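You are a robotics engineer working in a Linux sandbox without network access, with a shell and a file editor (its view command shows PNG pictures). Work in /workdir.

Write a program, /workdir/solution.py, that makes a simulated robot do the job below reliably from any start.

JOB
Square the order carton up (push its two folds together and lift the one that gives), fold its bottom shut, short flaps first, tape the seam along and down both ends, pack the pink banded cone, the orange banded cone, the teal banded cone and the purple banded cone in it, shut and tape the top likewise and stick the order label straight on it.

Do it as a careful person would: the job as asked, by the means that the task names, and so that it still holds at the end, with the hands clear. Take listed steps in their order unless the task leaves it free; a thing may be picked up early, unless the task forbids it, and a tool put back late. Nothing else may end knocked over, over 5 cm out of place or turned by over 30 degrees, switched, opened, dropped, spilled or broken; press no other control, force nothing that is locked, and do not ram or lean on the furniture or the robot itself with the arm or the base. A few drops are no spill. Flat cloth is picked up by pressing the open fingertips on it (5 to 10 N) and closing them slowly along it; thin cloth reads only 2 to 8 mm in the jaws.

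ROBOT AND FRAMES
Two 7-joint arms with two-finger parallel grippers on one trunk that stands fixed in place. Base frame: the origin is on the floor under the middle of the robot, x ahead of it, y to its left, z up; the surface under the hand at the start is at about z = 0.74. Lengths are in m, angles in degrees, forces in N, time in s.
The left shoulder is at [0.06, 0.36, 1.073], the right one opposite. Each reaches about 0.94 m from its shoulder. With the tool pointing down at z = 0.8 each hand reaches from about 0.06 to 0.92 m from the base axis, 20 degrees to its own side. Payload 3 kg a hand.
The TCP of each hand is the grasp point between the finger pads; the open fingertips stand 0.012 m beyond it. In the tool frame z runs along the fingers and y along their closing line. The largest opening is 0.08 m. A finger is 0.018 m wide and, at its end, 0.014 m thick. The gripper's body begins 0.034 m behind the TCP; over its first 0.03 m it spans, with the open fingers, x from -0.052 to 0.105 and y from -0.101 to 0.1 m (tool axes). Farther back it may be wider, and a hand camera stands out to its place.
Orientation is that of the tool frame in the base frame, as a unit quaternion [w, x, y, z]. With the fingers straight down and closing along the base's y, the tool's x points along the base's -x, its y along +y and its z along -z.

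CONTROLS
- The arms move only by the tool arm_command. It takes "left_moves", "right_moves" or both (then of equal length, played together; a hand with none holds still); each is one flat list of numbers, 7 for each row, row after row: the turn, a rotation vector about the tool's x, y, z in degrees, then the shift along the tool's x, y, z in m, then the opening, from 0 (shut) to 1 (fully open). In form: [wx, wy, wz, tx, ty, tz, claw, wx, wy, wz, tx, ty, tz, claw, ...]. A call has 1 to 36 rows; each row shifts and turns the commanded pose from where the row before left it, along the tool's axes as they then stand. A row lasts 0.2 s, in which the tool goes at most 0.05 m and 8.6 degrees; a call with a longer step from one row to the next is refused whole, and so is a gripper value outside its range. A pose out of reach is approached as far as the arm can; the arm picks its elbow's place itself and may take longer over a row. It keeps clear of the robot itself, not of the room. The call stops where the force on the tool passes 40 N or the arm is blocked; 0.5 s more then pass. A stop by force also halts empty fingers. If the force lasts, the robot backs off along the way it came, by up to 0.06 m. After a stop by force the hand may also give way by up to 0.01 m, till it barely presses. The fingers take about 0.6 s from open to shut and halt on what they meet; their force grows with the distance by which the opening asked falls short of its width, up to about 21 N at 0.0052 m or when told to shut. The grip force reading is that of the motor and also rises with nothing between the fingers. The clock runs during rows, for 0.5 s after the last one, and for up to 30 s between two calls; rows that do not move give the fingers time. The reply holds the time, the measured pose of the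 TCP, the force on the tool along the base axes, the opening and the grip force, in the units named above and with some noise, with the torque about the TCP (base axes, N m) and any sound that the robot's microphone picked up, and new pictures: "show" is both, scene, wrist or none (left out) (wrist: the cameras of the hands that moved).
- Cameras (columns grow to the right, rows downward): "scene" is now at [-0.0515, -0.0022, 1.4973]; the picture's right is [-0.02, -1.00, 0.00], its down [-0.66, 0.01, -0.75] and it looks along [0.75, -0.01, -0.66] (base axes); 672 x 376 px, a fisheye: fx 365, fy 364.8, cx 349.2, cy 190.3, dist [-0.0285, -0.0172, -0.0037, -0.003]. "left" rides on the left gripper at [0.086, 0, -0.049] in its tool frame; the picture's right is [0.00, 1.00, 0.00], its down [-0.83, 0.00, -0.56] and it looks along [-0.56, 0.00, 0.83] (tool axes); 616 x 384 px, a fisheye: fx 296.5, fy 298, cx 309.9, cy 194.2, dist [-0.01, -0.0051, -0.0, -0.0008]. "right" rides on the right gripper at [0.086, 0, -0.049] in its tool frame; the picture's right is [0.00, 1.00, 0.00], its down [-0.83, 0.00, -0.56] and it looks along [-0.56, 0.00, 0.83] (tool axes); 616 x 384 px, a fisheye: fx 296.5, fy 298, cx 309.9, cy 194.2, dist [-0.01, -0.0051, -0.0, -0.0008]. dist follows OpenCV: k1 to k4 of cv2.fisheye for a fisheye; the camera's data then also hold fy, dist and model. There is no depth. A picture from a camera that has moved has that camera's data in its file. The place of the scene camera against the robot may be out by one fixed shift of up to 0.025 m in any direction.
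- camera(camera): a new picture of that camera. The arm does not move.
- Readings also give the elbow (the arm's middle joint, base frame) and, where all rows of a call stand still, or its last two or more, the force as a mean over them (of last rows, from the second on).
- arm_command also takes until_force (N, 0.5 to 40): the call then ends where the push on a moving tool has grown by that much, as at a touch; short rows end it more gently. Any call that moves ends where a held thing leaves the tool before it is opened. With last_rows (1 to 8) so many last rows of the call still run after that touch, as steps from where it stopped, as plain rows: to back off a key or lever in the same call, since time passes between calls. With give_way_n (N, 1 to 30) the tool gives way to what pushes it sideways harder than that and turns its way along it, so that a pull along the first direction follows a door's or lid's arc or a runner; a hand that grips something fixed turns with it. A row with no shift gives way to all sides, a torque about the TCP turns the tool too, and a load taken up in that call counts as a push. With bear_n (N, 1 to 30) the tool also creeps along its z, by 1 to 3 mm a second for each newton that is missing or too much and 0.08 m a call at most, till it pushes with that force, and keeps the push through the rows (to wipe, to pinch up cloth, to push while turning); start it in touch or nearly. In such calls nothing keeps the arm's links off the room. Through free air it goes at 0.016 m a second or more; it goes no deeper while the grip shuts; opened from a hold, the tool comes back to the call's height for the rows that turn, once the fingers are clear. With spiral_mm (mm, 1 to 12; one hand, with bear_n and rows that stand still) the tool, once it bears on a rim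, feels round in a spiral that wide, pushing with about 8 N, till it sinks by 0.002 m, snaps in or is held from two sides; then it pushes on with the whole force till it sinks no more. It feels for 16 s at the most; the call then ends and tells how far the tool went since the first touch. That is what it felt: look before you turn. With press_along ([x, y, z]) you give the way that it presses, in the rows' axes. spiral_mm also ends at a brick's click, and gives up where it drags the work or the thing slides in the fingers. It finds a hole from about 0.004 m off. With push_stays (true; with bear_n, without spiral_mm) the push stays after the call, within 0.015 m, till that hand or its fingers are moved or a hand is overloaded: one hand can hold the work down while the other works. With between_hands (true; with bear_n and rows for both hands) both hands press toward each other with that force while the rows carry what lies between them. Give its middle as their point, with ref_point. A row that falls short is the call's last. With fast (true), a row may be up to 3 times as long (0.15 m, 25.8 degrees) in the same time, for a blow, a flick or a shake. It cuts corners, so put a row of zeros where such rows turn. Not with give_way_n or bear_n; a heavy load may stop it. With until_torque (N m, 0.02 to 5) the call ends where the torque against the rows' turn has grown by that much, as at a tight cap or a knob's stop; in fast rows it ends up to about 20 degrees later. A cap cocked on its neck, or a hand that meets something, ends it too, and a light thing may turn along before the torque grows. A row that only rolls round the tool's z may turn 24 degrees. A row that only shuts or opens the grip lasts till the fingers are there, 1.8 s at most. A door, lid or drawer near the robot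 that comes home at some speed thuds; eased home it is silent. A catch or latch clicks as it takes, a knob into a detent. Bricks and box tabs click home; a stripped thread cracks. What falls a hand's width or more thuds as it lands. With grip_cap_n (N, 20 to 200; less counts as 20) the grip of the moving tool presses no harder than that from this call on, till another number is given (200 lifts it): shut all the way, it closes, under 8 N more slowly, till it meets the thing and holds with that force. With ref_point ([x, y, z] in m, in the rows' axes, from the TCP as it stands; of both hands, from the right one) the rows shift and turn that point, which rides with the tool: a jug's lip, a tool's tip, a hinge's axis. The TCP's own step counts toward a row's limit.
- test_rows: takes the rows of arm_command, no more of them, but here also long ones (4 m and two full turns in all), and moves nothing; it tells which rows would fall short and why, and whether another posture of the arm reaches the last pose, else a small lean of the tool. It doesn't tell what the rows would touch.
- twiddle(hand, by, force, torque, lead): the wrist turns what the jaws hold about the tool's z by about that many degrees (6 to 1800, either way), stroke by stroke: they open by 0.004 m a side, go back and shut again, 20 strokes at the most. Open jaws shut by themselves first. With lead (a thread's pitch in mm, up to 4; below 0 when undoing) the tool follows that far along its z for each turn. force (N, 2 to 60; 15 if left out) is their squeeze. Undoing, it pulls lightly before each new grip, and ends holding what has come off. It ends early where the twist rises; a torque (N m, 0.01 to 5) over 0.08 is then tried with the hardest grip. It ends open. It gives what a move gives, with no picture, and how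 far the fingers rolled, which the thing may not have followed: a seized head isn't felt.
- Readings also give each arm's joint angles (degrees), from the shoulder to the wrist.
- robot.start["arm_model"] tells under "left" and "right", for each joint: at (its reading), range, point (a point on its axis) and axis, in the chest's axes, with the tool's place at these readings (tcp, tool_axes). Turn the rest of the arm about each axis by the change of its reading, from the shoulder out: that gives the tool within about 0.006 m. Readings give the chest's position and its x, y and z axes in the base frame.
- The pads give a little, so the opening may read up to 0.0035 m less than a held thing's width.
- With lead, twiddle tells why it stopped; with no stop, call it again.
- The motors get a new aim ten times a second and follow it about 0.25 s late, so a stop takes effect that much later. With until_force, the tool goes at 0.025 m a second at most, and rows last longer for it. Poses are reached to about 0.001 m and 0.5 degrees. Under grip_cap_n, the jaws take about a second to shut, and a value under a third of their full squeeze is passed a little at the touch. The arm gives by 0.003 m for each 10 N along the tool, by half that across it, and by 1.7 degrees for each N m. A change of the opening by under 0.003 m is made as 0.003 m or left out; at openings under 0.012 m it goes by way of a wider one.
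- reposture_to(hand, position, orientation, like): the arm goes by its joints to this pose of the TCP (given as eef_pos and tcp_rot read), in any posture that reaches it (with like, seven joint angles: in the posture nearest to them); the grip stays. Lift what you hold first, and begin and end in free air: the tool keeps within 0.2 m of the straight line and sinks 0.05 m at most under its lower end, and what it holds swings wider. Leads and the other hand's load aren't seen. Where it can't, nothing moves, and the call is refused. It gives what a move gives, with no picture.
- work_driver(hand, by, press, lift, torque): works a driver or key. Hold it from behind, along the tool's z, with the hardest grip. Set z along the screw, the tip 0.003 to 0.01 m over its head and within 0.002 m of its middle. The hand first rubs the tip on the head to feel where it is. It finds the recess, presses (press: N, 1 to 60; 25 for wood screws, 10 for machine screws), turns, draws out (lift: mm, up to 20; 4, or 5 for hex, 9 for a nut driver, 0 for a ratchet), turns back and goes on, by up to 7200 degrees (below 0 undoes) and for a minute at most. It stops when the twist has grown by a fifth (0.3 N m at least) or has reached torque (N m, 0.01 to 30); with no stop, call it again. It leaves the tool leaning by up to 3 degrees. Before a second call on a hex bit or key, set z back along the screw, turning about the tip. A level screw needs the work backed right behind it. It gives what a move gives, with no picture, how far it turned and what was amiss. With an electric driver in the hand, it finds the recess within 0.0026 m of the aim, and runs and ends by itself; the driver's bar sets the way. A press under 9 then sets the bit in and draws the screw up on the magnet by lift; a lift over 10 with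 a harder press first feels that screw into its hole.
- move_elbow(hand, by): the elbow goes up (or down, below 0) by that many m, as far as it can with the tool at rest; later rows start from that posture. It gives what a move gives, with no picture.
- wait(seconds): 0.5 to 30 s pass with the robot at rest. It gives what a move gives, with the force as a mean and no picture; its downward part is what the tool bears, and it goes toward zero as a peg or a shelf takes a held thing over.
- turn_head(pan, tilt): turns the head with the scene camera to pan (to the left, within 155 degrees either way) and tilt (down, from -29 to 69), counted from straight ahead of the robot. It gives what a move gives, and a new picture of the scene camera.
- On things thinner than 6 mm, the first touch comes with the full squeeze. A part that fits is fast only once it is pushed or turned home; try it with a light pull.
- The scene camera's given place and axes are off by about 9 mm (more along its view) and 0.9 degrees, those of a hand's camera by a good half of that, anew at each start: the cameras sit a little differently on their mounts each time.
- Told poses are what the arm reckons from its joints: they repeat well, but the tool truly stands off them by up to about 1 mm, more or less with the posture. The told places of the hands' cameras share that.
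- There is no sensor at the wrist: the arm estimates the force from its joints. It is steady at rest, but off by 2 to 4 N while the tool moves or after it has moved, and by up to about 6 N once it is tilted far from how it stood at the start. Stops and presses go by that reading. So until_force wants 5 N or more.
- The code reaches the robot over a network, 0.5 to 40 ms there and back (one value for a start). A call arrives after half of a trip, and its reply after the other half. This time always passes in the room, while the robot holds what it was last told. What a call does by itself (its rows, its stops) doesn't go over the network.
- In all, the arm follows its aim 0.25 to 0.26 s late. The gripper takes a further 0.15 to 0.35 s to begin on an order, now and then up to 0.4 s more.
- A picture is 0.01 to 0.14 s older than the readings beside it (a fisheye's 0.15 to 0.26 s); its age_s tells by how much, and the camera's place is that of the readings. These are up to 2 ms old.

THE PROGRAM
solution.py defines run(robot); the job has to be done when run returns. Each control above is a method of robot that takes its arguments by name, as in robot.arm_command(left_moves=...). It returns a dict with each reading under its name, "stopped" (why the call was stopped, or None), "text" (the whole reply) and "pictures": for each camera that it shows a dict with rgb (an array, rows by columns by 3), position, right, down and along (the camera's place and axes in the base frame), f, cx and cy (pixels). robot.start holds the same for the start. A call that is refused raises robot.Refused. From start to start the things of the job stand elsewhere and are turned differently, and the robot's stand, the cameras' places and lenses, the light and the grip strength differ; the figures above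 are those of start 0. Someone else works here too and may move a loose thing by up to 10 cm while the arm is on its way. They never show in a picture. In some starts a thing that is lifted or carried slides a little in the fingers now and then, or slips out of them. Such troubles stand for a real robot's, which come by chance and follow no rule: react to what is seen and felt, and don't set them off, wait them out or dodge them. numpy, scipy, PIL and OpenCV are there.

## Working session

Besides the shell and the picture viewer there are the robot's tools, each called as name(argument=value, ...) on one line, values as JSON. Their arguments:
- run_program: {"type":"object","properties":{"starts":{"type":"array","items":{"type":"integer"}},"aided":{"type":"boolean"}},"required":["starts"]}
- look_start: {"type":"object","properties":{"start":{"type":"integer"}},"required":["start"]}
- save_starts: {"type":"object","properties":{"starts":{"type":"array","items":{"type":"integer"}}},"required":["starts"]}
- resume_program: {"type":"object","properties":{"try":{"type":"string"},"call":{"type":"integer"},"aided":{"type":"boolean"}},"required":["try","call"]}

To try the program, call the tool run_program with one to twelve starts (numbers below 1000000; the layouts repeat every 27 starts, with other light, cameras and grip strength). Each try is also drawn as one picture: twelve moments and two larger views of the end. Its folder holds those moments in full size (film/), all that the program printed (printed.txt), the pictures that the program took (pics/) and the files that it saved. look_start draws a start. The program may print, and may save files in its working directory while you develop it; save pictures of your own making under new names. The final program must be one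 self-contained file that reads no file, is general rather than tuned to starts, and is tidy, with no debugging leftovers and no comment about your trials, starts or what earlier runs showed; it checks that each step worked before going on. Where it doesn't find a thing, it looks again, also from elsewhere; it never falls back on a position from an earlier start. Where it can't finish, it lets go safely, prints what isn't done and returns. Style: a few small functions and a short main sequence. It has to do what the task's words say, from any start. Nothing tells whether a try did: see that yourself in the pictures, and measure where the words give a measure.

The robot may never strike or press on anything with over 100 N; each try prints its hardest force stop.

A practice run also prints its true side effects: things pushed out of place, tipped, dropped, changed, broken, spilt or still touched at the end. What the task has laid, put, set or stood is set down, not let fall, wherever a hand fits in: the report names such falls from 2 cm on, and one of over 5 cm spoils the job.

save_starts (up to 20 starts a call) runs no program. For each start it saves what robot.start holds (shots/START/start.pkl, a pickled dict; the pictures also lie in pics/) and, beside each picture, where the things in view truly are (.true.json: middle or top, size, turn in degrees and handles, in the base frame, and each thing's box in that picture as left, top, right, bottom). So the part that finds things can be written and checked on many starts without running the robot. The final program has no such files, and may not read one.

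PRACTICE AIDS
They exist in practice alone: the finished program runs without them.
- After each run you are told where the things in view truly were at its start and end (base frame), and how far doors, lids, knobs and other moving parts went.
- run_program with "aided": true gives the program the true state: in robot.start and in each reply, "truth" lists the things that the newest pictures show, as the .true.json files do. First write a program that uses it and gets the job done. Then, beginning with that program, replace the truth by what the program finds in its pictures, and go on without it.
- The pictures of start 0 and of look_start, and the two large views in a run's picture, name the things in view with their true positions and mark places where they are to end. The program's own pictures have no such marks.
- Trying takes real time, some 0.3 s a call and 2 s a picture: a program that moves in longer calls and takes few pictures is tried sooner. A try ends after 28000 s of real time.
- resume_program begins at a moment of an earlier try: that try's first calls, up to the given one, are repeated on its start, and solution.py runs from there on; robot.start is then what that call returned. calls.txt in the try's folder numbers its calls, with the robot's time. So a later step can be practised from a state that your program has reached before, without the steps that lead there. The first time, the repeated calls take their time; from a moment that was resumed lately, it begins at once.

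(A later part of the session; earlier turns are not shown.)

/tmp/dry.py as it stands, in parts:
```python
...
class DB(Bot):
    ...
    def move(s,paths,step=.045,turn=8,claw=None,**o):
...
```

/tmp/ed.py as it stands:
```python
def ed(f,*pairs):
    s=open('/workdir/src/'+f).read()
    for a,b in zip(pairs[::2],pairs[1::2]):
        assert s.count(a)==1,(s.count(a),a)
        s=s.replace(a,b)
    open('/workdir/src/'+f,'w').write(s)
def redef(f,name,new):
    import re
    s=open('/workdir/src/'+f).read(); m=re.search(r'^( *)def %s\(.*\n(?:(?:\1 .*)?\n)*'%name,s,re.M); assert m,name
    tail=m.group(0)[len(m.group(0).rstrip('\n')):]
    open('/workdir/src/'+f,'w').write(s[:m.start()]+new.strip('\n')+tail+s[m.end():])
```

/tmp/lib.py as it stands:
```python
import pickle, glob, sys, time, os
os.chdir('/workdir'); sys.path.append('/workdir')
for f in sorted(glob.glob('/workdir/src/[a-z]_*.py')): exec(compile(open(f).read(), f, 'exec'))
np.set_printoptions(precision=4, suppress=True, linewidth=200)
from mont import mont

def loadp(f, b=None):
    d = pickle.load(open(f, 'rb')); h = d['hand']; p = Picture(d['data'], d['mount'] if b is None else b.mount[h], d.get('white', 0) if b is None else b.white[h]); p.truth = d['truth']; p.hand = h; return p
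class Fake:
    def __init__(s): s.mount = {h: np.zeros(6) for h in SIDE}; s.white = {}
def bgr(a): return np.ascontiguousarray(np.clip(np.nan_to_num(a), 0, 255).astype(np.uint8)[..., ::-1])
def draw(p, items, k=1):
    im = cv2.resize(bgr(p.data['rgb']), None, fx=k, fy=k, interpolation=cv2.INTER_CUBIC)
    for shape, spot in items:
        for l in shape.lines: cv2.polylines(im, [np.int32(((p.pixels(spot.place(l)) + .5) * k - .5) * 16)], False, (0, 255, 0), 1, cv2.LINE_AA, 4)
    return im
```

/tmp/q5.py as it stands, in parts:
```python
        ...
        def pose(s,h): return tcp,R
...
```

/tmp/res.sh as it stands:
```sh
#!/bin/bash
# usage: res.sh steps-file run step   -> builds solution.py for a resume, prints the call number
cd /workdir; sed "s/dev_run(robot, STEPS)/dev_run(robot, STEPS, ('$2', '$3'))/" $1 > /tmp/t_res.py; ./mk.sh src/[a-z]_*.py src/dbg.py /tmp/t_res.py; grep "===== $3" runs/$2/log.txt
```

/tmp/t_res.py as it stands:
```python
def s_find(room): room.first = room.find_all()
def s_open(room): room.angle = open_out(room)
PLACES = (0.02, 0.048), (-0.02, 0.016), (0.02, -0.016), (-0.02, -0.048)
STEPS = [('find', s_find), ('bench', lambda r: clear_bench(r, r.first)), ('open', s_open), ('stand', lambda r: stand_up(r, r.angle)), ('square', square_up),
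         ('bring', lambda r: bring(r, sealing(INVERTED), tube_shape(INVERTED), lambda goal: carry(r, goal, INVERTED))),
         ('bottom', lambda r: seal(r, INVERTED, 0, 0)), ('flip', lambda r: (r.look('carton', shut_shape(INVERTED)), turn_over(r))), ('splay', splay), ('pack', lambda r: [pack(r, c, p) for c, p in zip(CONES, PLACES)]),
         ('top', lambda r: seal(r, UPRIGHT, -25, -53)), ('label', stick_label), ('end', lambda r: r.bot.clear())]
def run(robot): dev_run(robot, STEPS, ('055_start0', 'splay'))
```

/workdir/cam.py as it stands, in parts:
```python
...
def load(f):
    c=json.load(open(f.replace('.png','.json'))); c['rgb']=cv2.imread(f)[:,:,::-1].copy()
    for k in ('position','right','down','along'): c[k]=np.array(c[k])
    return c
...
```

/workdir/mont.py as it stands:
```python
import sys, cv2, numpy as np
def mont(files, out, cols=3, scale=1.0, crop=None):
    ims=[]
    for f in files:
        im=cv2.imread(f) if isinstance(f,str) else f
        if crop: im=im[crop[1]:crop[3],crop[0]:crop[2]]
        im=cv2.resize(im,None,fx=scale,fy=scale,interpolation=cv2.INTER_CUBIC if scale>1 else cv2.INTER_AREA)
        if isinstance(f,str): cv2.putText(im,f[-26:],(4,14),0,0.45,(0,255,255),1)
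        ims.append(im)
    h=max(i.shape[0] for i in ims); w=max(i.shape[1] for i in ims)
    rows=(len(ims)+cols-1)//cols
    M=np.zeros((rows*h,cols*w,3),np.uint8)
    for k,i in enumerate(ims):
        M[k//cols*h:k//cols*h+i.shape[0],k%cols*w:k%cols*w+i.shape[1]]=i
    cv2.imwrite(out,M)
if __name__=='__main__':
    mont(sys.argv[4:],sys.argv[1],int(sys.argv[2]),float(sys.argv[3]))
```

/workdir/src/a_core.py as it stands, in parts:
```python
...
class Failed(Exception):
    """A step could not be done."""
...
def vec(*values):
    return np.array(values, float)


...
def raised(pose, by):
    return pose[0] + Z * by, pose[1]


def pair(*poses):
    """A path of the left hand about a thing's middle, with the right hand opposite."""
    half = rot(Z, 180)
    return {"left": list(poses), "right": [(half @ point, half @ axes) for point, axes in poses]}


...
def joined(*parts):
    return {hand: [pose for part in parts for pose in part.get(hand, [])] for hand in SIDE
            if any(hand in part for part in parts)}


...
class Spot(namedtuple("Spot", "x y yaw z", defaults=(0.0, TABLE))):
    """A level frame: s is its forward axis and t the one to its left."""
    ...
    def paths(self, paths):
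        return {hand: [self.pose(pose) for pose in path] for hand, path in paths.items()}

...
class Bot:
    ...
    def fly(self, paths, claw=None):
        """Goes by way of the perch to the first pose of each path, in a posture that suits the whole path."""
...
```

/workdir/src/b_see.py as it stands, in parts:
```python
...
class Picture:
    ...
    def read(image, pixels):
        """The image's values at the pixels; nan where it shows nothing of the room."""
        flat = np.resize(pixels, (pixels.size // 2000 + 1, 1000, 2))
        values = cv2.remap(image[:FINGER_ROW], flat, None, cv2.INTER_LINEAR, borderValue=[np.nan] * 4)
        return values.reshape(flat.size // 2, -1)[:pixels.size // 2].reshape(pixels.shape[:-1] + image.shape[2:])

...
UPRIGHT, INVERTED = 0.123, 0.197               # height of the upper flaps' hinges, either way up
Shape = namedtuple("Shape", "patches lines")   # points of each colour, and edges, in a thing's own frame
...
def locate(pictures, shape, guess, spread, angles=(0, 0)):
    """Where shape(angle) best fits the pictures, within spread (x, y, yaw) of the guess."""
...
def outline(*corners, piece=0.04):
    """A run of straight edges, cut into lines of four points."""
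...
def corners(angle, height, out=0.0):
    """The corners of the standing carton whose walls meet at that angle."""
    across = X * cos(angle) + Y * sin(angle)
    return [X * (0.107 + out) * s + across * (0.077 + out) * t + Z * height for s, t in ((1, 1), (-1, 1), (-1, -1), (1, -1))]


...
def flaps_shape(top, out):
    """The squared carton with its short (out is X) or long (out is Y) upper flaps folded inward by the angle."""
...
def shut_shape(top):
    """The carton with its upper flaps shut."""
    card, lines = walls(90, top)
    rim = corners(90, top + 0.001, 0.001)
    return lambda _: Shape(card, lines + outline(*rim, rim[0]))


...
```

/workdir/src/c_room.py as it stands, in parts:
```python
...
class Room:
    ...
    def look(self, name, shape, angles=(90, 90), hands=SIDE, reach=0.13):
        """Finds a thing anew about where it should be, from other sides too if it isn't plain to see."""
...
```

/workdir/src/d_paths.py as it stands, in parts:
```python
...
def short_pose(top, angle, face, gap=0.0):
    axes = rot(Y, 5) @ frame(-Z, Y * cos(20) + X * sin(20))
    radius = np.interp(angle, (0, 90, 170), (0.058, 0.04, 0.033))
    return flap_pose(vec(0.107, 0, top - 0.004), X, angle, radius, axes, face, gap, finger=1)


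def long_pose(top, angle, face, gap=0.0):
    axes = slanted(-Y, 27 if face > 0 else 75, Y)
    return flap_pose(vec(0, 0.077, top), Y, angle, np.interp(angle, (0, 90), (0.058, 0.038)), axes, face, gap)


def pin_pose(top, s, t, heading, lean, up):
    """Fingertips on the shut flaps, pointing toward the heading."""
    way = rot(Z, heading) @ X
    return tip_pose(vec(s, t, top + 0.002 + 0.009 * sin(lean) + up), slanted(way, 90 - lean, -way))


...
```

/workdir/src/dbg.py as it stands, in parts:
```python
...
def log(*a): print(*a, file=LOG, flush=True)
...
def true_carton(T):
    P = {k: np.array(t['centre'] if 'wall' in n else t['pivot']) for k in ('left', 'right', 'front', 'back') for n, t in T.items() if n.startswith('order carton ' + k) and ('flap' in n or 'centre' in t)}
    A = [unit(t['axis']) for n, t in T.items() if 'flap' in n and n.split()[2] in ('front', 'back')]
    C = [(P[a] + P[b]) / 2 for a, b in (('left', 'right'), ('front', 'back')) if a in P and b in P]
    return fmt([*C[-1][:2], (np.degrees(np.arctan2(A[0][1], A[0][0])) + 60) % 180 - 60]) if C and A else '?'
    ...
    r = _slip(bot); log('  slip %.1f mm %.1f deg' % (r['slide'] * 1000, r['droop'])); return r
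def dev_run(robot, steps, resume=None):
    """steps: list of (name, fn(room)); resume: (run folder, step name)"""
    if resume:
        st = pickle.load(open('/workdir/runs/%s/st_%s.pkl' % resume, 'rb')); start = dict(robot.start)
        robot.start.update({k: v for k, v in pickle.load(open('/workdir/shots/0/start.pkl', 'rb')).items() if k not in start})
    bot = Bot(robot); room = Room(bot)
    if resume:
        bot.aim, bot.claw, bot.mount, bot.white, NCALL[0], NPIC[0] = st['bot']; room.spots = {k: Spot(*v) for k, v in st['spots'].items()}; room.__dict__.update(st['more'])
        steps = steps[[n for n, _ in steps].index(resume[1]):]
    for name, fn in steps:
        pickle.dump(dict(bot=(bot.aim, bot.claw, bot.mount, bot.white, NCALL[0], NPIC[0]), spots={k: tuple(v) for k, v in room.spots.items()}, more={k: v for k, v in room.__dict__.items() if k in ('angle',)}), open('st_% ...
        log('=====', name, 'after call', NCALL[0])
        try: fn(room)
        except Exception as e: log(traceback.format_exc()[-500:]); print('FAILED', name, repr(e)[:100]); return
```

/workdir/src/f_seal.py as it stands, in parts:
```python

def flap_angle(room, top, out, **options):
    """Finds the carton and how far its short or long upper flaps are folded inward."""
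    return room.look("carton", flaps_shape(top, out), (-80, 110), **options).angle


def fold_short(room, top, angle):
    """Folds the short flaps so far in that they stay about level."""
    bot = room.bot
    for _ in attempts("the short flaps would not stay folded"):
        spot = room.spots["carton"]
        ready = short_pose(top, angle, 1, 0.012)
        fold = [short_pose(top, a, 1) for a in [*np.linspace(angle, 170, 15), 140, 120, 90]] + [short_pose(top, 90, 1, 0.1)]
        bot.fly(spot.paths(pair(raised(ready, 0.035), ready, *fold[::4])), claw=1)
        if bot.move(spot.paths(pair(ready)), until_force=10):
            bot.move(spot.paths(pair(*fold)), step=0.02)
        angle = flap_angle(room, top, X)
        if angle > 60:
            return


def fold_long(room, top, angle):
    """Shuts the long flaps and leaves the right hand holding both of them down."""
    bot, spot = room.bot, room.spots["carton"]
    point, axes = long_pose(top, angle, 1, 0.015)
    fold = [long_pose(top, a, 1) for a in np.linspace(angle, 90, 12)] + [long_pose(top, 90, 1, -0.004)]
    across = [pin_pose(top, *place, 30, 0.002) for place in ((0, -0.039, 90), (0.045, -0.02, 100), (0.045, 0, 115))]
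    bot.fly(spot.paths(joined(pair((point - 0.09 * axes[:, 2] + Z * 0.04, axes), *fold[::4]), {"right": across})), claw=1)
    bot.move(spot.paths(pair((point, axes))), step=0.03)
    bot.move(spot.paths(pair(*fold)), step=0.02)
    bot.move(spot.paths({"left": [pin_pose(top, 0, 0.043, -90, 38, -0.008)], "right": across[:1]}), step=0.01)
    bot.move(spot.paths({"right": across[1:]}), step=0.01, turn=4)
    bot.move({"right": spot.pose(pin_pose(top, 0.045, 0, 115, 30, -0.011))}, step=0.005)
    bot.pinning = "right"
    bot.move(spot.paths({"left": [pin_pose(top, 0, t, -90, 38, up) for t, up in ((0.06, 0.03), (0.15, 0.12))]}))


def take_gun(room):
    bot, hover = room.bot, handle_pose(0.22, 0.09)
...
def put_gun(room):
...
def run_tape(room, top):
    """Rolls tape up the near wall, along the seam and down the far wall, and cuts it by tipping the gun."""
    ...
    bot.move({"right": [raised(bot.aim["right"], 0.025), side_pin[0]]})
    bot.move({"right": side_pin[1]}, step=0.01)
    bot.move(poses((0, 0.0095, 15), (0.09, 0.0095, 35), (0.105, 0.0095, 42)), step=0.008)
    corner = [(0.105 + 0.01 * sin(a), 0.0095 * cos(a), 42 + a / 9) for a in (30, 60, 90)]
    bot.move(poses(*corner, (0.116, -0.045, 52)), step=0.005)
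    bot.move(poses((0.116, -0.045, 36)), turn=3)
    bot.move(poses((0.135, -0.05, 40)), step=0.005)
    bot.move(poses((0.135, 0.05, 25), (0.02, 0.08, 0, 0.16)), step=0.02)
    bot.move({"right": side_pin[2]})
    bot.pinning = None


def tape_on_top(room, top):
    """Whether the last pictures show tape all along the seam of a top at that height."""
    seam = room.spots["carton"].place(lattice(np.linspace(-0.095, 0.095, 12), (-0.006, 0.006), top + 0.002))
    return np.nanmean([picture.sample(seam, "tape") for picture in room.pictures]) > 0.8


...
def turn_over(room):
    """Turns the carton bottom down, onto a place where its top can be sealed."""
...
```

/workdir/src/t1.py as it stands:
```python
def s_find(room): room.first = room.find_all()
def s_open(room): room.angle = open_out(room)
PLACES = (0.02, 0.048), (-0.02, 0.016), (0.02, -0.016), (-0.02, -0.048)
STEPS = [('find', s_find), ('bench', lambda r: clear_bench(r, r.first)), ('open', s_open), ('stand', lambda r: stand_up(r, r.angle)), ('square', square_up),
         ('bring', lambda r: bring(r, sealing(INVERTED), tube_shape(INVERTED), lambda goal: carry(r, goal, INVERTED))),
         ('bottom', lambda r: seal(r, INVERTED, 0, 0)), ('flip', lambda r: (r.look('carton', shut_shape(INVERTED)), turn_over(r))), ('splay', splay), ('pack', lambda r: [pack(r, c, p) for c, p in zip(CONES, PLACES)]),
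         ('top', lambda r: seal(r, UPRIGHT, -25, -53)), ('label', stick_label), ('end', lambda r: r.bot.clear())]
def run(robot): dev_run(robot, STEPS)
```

View /workdir/v/a.png

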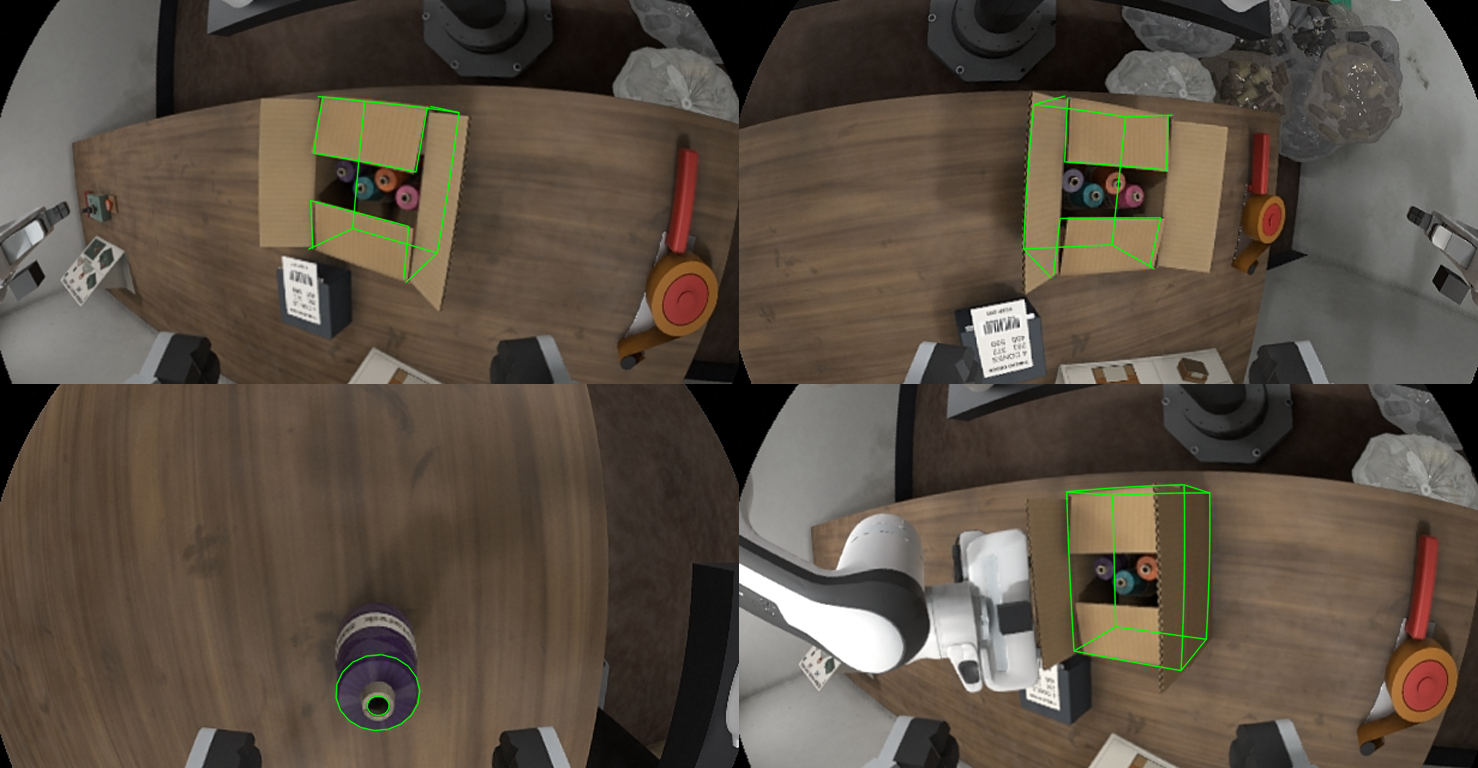

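```bash
cd /workdir; cat > /tmp/e1.py <<'E'
exec(open('/tmp/ed.py').read())
redef('f_seal.py','flap_angle','''
def flap_angle(room, top, out, **options):
    """Finds the carton and how far its short or long upper flaps are folded inward."""
    return room.look("carton", flaps_shape(top, out), (-80, 110), **options).angle
''')
redef('f_seal.py','fold_short','''
def fold_short(room, top):
    """Folds the short flaps so far in that they stay level."""
    bot = room.bot
    for attempt in attempts("the short flaps would not stay folded", 4):
        angle, spot = flap_angle(room, top, X), room.spots["carton"]
        if angle > 85.5:
            return
        ready, most = short_pose(top, angle, 1, 0.012), 171 + 4 * attempt
        fold = [short_pose(top, a, 1) for a in [*np.linspace(angle, most, 15), most, most, most, 140, 120, 90]]
        bot.fly(spot.paths(pair(raised(ready, 0.035), ready, *fold[::4])), claw=1)
        if bot.move(spot.paths(pair(ready)), until_force=10):
            bot.move(spot.paths(pair(*fold, raised(fold[-1], 0.1))), step=0.02)
''')
redef('f_seal.py','fold_long','''
def fold_long(room, top, angle):
    """Shuts the long flaps and leaves the right hand holding both of them down; False if they don't lie flat."""
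    bot, spot = room.bot, room.spots["carton"]
    point, axes = long_pose(top, angle, 1, 0.015)
    fold = [long_pose(top, a, 1) for a in np.linspace(angle, 90, 12)] + [long_pose(top, 90, 1, -0.004)]
    across = [pin_pose(top, *place, 30, 0.002) for place in ((0, -0.039, 90), (0.045, -0.02, 100), (0.045, 0, 115))]
    bot.fly(spot.paths(joined(pair((point - 0.09 * axes[:, 2] + Z * 0.04, axes), *fold[::4]), {"right": across})), claw=1)
    if not (bot.move(spot.paths(pair((point, axes))), step=0.03) and bot.move(spot.paths(pair(*fold)), step=0.02)):
        return False
    bot.move(spot.paths({"left": [pin_pose(top, 0, 0.043, -90, 38, -0.008)], "right": across[:1]}), step=0.01)
    bot.move(spot.paths({"right": across[1:]}), step=0.01, turn=4)
    bot.move({"right": spot.pose(pin_pose(top, 0.045, 0, 115, 30, -0.011))}, step=0.005)
    bot.pinning = "right"
    bot.move(spot.paths({"left": [pin_pose(top, 0, t, -90, 38, up) for t, up in ((0.06, 0.03), (0.15, 0.12))]}))
    return flap_angle(room, top, Y, hands=["left"], reach=0.03) > 80
''')
redef('f_seal.py','seal','''
def seal(room, top):
    """Shuts and tapes the carton's upper end, short flaps first."""
    for _ in attempts("the seam could not be taped"):
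        angle = flap_angle(room, top, Y)
        if angle < 30:
            fold_short(room, top)
        if fold_long(room, top, angle):
            take_gun(room)
            run_tape(room, top)
            put_gun(room)
        room.bot.pinning = None
        room.look("carton", shut_shape(top))
        if tape_on_top(room, top):
            return
''')
ed('f_seal.py','''    bot.move({"right": side_pin[2]})
    bot.pinning = None
''','''    bot.move({"right": side_pin[2]})
    bot.pinning = None
''')
ed('t1.py','seal(r, INVERTED, 0, 0)','seal(r, INVERTED)','seal(r, UPRIGHT, -25, -53)','seal(r, UPRIGHT)',"lambda r: (r.look('carton', shut_shape(INVERTED)), turn_over(r))",'turn_over')
ed('dbg.py','''        try: fn(room)
''','''        try: fn(room)
''',"def dev_run(","""_attempts = attempts; ONCE = []
def attempts(what, count=3):
    for k in _attempts(what, count):
        if k: log('AGAIN', what); print('again', what)
        if k and any(w in what for w in ONCE): raise Failed('debug stop')
        yield k
def dev_run(""")
E
python3 /tmp/e1.py; echo "ONCE += ['seam']" >> src/t1.py; /tmp/res.sh src/t1.py 056_start0 top
cat > /tmp/lg.sh <<'E'
#!/bin/bash
# lg.sh run [from-step] [lines]
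f=$(ls -d /workdir/runs/$1*|head -1)/log.txt; sed -n "/===== ${2:-}/,\$p" $f | sed -E 's/^\[([0-9]+) [0-9]+\]/\1/; s/ a0 / /g; s/ o80//g; s/e-?[01],-?[01],-?[01] //g; s/ guess [^ ]+//; s/stopped in //; s/ +$//; s/^([0-9]+) [a-z_]+\/(fold_|run_t|take_|put_|pick_|transp)/\1 \2/' | cut -c1-170 | head -${3:-80}
E
chmod +x /tmp/lg.sh
```

```text
===== top after call 363
```

resume_program(try="056_start0", call=363, aided=true)

```text
start 0: the program ran to its end; ended at 721 s after 53 calls; force stops 0; side effects: none; picture: runs/057_start0/film.png
truly, at the start (base frame, m): pink banded cone middle [0.464, -0.086, 0.787], turned -110.0 degrees; order carton inside top [0.523, 0.246, 0.818], turned -102.0 degrees; orange banded cone middle [0.514, -0.206, 0.787], turned 45.0 degrees; teal banded cone middle [0.559, -0.075, 0.787], turned 72.0 degrees; purple banded cone middle [0.384, -0.12, 0.787], turned 94.0 degrees; order label middle [0.684, -0.153, 0.815], turned -90.0 degrees; label feeder middle [0.71, -0.153, 0.777], turned -90.0 degrees; order carton left bottom flap middle [0.49, 0.284, 0.748], turned to 0.0 degrees (shut 90.0, open 0.0); order carton left wall middle [0.583, 0.264, 0.748], turned to 2.0 degrees (shut 90.0, open 0.0); red tape gun middle [0.549, 0.434, 0.769], turned 1.0 degrees; order carton front bottom flap middle [0.48, 0.255, 0.742], turned to 0.0 degrees (shut 90.0, open 0.0); order carton left top flap middle [0.676, 0.244, 0.748], turned to 0.0 degrees (shut 90.0, open 0.0); order carton front top flap middle [0.673, 0.214, 0.742], turned to 0.0 degrees (shut 90.0, open 0.0); order carton back wall middle [0.545, 0.088, 0.751], turned to 178.0 degrees (shut 90.0, open 0.0); order carton back bottom flap middle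 [0.449, 0.109, 0.751], turned to 0.0 degrees (shut 90.0, open 0.0); order carton right bottom flap middle [0.446, 0.079, 0.744], turned to -0.0 degrees (shut 90.0, open 0.0)
truly, at the end (base frame, m): order carton middle [0.497, 0.084, 0.802], turned -6.0 degrees; pink banded cone middle [0.505, 0.052, 0.793], turned -112.0 degrees; purple banded cone middle [0.469, -0.038, 0.793], turned 90.0 degrees; order label middle [0.684, -0.153, 0.815], turned -90.0 degrees; order carton back top flap middle [0.481, -0.039, 0.888], turned to 49.0 degrees (shut 90.0, open 0.0); order carton front top flap middle [0.493, 0.056, 0.888], turned to 49.1 degrees (shut 90.0, open 0.0); order carton left top flap middle [0.419, 0.015, 0.861], turned to 87.7 degrees (shut 90.0, open 0.0); order carton right top flap middle [0.556, 0.002, 0.861], turned to 87.7 degrees (shut 90.0, open 0.0); order carton back wall middle [0.478, -0.068, 0.802], turned to 89.1 degrees (shut 90.0, open 0.0); order carton left wall middle [0.381, 0.019, 0.802], turned to 90.9 degrees (shut 90.0, open 0.0); order carton right wall middle [0.593, -0.003, 0.802], turned to 90.9 degrees (shut 90.0, open 0.0)
truly, parts that move: order carton left bottom flap turns from 90 (shut) to 0 (open) degrees: 0 at the start, 0 to 89.8 on the way, 89.7 at the end; order carton left wall turns from 90 (shut) to 0 (open) degrees: 2 at the start, 2 to 92.3 on the way, 90.9 at the end; order carton front bottom flap turns from 90 (shut) to 0 (open) degrees: 0 at the start, 0 to 90.1 on the way, 90 at the end; order carton left top flap turns from 90 (shut) to 0 (open) degrees: 0 at the start, -23.2 to 92.4 on the way, 87.7 at the end; order carton front top flap turns from 90 (shut) to 0 (open) degrees: 0 at the start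, -49.1 to 90.5 on the way, 49.1 at the end; order carton back wall turns from 90 (shut) to 0 (open) degrees: 178 at the start, 87.7 to 178 on the way, 89.1 at the end; order carton back bottom flap turns from 90 (shut) to 0 (open) degrees: 0 at the start, 0 to 90.2 on the way, 90 at the end; order carton right bottom flap turns from 90 (shut) to 0 (open) degrees: -0 at the start, -0 to 89.9 on the way, 89.7 at the end
again the short flaps would not stay folded
again the seam could not be taped
FAILED top Failed('debug stop')
```

```bash
/tmp/lg.sh 057 top 100
```

```text
===== top after call 363
  fit flap_angle/look [45, 46] card 484,0,-5.8 a-49 c0.85 s0.56 true 484,3,-4.6 btf=-49 bw=88 ftf=-49 ltf=-23 lw=92 rtf=-26 rw=92
  fit flap_angle/look [47, 48] card 484,-2,-5.3 a-26 c0.86 s0.53 true 484,3,-4.6 btf=-49 bw=88 ftf=-49 ltf=-23 lw=92 rtf=-26 rw=92
384 fold_short | l 684,-36,907 F-2,-1,1 | r 282,34,906 F-1,2,0
385 fold_short | l 594,-28,969 F-3,0,0 | r 373,25,970 F-2,2,-2
AGAIN the short flaps would not stay folded
  fit flap_angle/look [49, 50] card 483,-1,-6.8 a86 c1.00 s0.48 true 484,3,-4.6 btf=-49 bw=88 ftf=-49 ltf=84 lw=92 rtf=86 rw=92
398 fold_long | l 501,146,888 F-4,3,2 | r 465,-148,887 F2,3,-3
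399 fold_long | l 489,47,879 e0,-2,4 F-3,4,13 | r 477,-49,878 e0,1,4 F2,4,8
400 fold_long | l 491,46,880 e2,-3,8 F0,-3,18 | r 478,-45,885 e0,0,3 F0,0,4
401 fold_long | r 530,-12,883 F0,1,1
402 fold_long | r 530,-12,879 e0,0,10 F-6,-2,22
403 fold_long | l 502,156,1001 F-4,1,3
  fit flap_angle/look [51] card 489,12,-6.5 a80 c0.94 s0.44 true 488,8,-5.8 btf=90 bw=89 ftf=90 ltf=92 lw=91 rbf=90 rtf=93 rw=91
  fit seal/look [52, 53] card 486,7,-6.0 a90 c0.96 s0.42 true 488,8,-6.3 btf=49 bw=89 ftf=49 ltf=88 lw=91 rtf=88 rw=91
AGAIN the seam could not be taped
   ('top', lambda r: seal(r, UPRIGHT)), ('label', stick_label), ('end', lambda r: r.bot.clear())]
                      ~~~~^^^^^^^^^^^^
  File "solution.py", line 1159, in seal
    for _ in attempts("the seam could not be taped"):
             ~~~~~~~~^^^^^^^^^^^^^^^^^^^^^^^^^^^^^^^
  File "solution.py", line 1303, in attempts
    if k and any(w in what for w in ONCE): raise Failed('debug stop')
                                           ^^^^^^^^^^^^^^^^^^^^^^^^^^
<run_path>.Failed: debug stop
```

```bash
cd /workdir; cat > /tmp/reg.py <<'E'
# reg.py shape-prefix runs... : refit stored carton fits, compare with truth
exec(open('/tmp/lib.py').read())
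import re
src=open('src/dbg.py').read(); exec(re.search(r'^fmt = .*',src,re.M).group(0)); exec(re.search(r'def true_carton.*?\n(?=def )',src,re.S).group(0))
if os.environ.get('PATCH'): exec(open(os.environ['PATCH']).read())
E=[]
for r in sys.argv[2:]:
  for run in sorted(glob.glob('runs/%s*'%r)):
    for f in sorted(glob.glob(run+'/f[0-9]*.pkl')):
        F=pickle.load(open(f,'rb'))
        if 'shape' not in F or not F['shape'][0].startswith(sys.argv[1]): continue
        name,kw=F['shape']; sh=globals()[name](**kw) if kw else globals()[name]
        P=[loadp(glob.glob('%s/p%03d_*'%(run,m))[0]) for m in F['pics']]; T={}
        for p in P: T.update(p.truth)
        fit=locate(P,sh,Spot(*F['guess']),F['spread'],F['angles']); tc=true_carton(T)
        if tc=='?': continue
        t=vec(*map(float,tc.split(','))); e=vec(fit.spot.x*1000,fit.spot.y*1000,fit.spot.yaw)-t; e[2]=(e[2]+90)%180-90; E.append(e)
        want='' 
        if 'out' in kw:
            end='top' if kw['top']<.15 else 'bottom'; v=[t['now'] for n,t in T.items() if end+' flap' in n and n.split()[2] in (('left','right') if kw['out'][0] else ('front','back'))]; want=np.round(v)
        if os.environ.get('ALL') or np.abs(e).max()>5 or (len(want) and abs(np.mean(want)-fit.angle)>4): print(f[5:],len(P),name[:5],'XY'[int(kw['out'][1])] if 'out' in kw else '',np.round(e,1),'a%.0f c%.2f s%.2f'%fit[1:],want)
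E=np.array(E); print(len(E),'median',np.median(E,0),'mad',np.median(np.abs(E-np.median(E,0)),0))
E
python3 /tmp/reg.py flaps 051 053 055 056 057; cat > /tmp/pa.py <<'E'
_f=flaps_shape
def flaps_shape(top,out):
    rim=corners(90,top+.001,.001)
    def shape(a):
        s=_f(top,out)(a); return Shape(s.patches,s.lines+outline(*rim,rim[0],piece=.07))
    return shape
E
PATCH=/tmp/pa.py python3 /tmp/reg.py flaps 051 053 055 056 057;  python3 /tmp/reg.py shut 05; python3 /tmp/reg.py tube 05
```

```text
053_start0/f032.pkl 2 flaps Y [-3.7 20.2  0.3] a88 c0.89 s0.35 [90. 90.]
056_start0/f046.pkl 2 flaps X [-1.2 -6.2 -1.3] a82 c0.97 s0.49 [79. 82.]
057_start0/f051.pkl 1 flaps Y [ 0.8  4.2 -0.7] a80 c0.94 s0.44 [90. 90.]
19 median [-0.0007 -1.9427 -0.2685] mad [0.5078 1.1318 0.5256]
053_start0/f032.pkl 2 flaps Y [-1.8 -2.6  0.2] a72 c0.97 s0.41 [90. 90.]
19 median [ 0.0321 -2.4482 -0.1272] mad [0.334  0.7177 0.5589]
8 median [-0.3573 -2.5466 -0.4085] mad [0.7185 0.6386 1.0221]Traceback (most recent call last):
  File "/tmp/reg.py", line 15, in <module>
    fit=locate(P,sh,Spot(*F['guess']),F['spread'],F['angles']); tc=true_carton(T)
  File "/workdir/src/b_see.py", line 165, in locate
    best = anneal(score, low, high, int(np.clip(np.prod((high - low) / [0.02, 0.02, 20, 30] + 1), 1500, 9000)))
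  File "/workdir/src/b_see.py", line 121, in anneal
    best = tries[np.argsort(-score(tries, size))[:int(4 + 50 * size)]]
                             ~~~~~^^^^^^^^^^^^^
  File "/workdir/src/b_see.py", line 163, in score
    return match(pictures, shapes, tries, 0 if size == 1 else 4 if size > 0.3 else 2 if size > 0.1 else 1)[0]
           ~~~~~^^^^^^^^^^^^^^^^^^^^^^^^^^^^^^^^^^^^^^^^^^^^^^^^^^^^^^^^^^^^^^^^^^^^^^^^^^^^^^^^^^^^^^^^^^
  File "/workdir/src/b_see.py", line 147, in match
    patches = {name: placed([shape.patches[name] for shape in shapes]) for name in shapes[0].patches}
                                                                                   ^^^^^^^^^^^^^^^^^
AttributeError: 'function' object has no attribute 'patches'
```

```bash
cd /workdir; ls; wc -l src/*; cat mk.sh; cat /tmp/res.sh /tmp/lg.sh /tmp/ed.py
```

```text
__pycache__
cam.py
dev
last.sh
mk.sh
mont.py
pics
runs
shots
solution.py
src
start0
tab.py
truth0.pkl
v
  283 src/a_core.py
  290 src/b_see.py
  127 src/c_room.py
  133 src/d_paths.py
   78 src/dbg.py
  207 src/e_steps.py
  200 src/f_seal.py
    9 src/t1.py
 1327 total
#!/bin/bash
cd /workdir; cat "$@" > solution.py; python3 -m py_compile solution.py
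#!/bin/bash
# usage: res.sh steps-file run step   -> builds solution.py for a resume, prints the call number
cd /workdir; sed "s/dev_run(robot, STEPS)/dev_run(robot, STEPS, ('$2', '$3'))/" $1 > /tmp/t_res.py; ./mk.sh src/[a-z]_*.py src/dbg.py /tmp/t_res.py; grep "===== $3" runs/$2/log.txt
#!/bin/bash
# lg.sh run [from-step] [lines]
f=$(ls -d /workdir/runs/$1*|head -1)/log.txt; sed -n "/===== ${2:-}/,\$p" $f | sed -E 's/^\[([0-9]+) [0-9]+\]/\1/; s/ a0 / /g; s/ o80//g; s/e-?[01],-?[01],-?[01] //g; s/ guess [^ ]+//; s/stopped in //; s/ +$//; s/^([0-9]+) [a-z_]+\/(fold_|run_t|take_|put_|pick_|transp)/\1 \2/' | cut -c1-170 | head -${3:-80}
def ed(f,*pairs):
    s=open('/workdir/src/'+f).read()
    for a,b in zip(pairs[::2],pairs[1::2]):
        assert s.count(a)==1,(s.count(a),a)
        s=s.replace(a,b)
    open('/workdir/src/'+f,'w').write(s)
def redef(f,name,new):
    import re
    s=open('/workdir/src/'+f).read(); m=re.search(r'^( *)def %s\(.*\n(?:(?:\1 .*)?\n)*'%name,s,re.M); assert m,name
    tail=m.group(0)[len(m.group(0).rstrip('\n')):]
    open('/workdir/src/'+f,'w').write(s[:m.start()]+new.strip('\n')+tail+s[m.end():])
```

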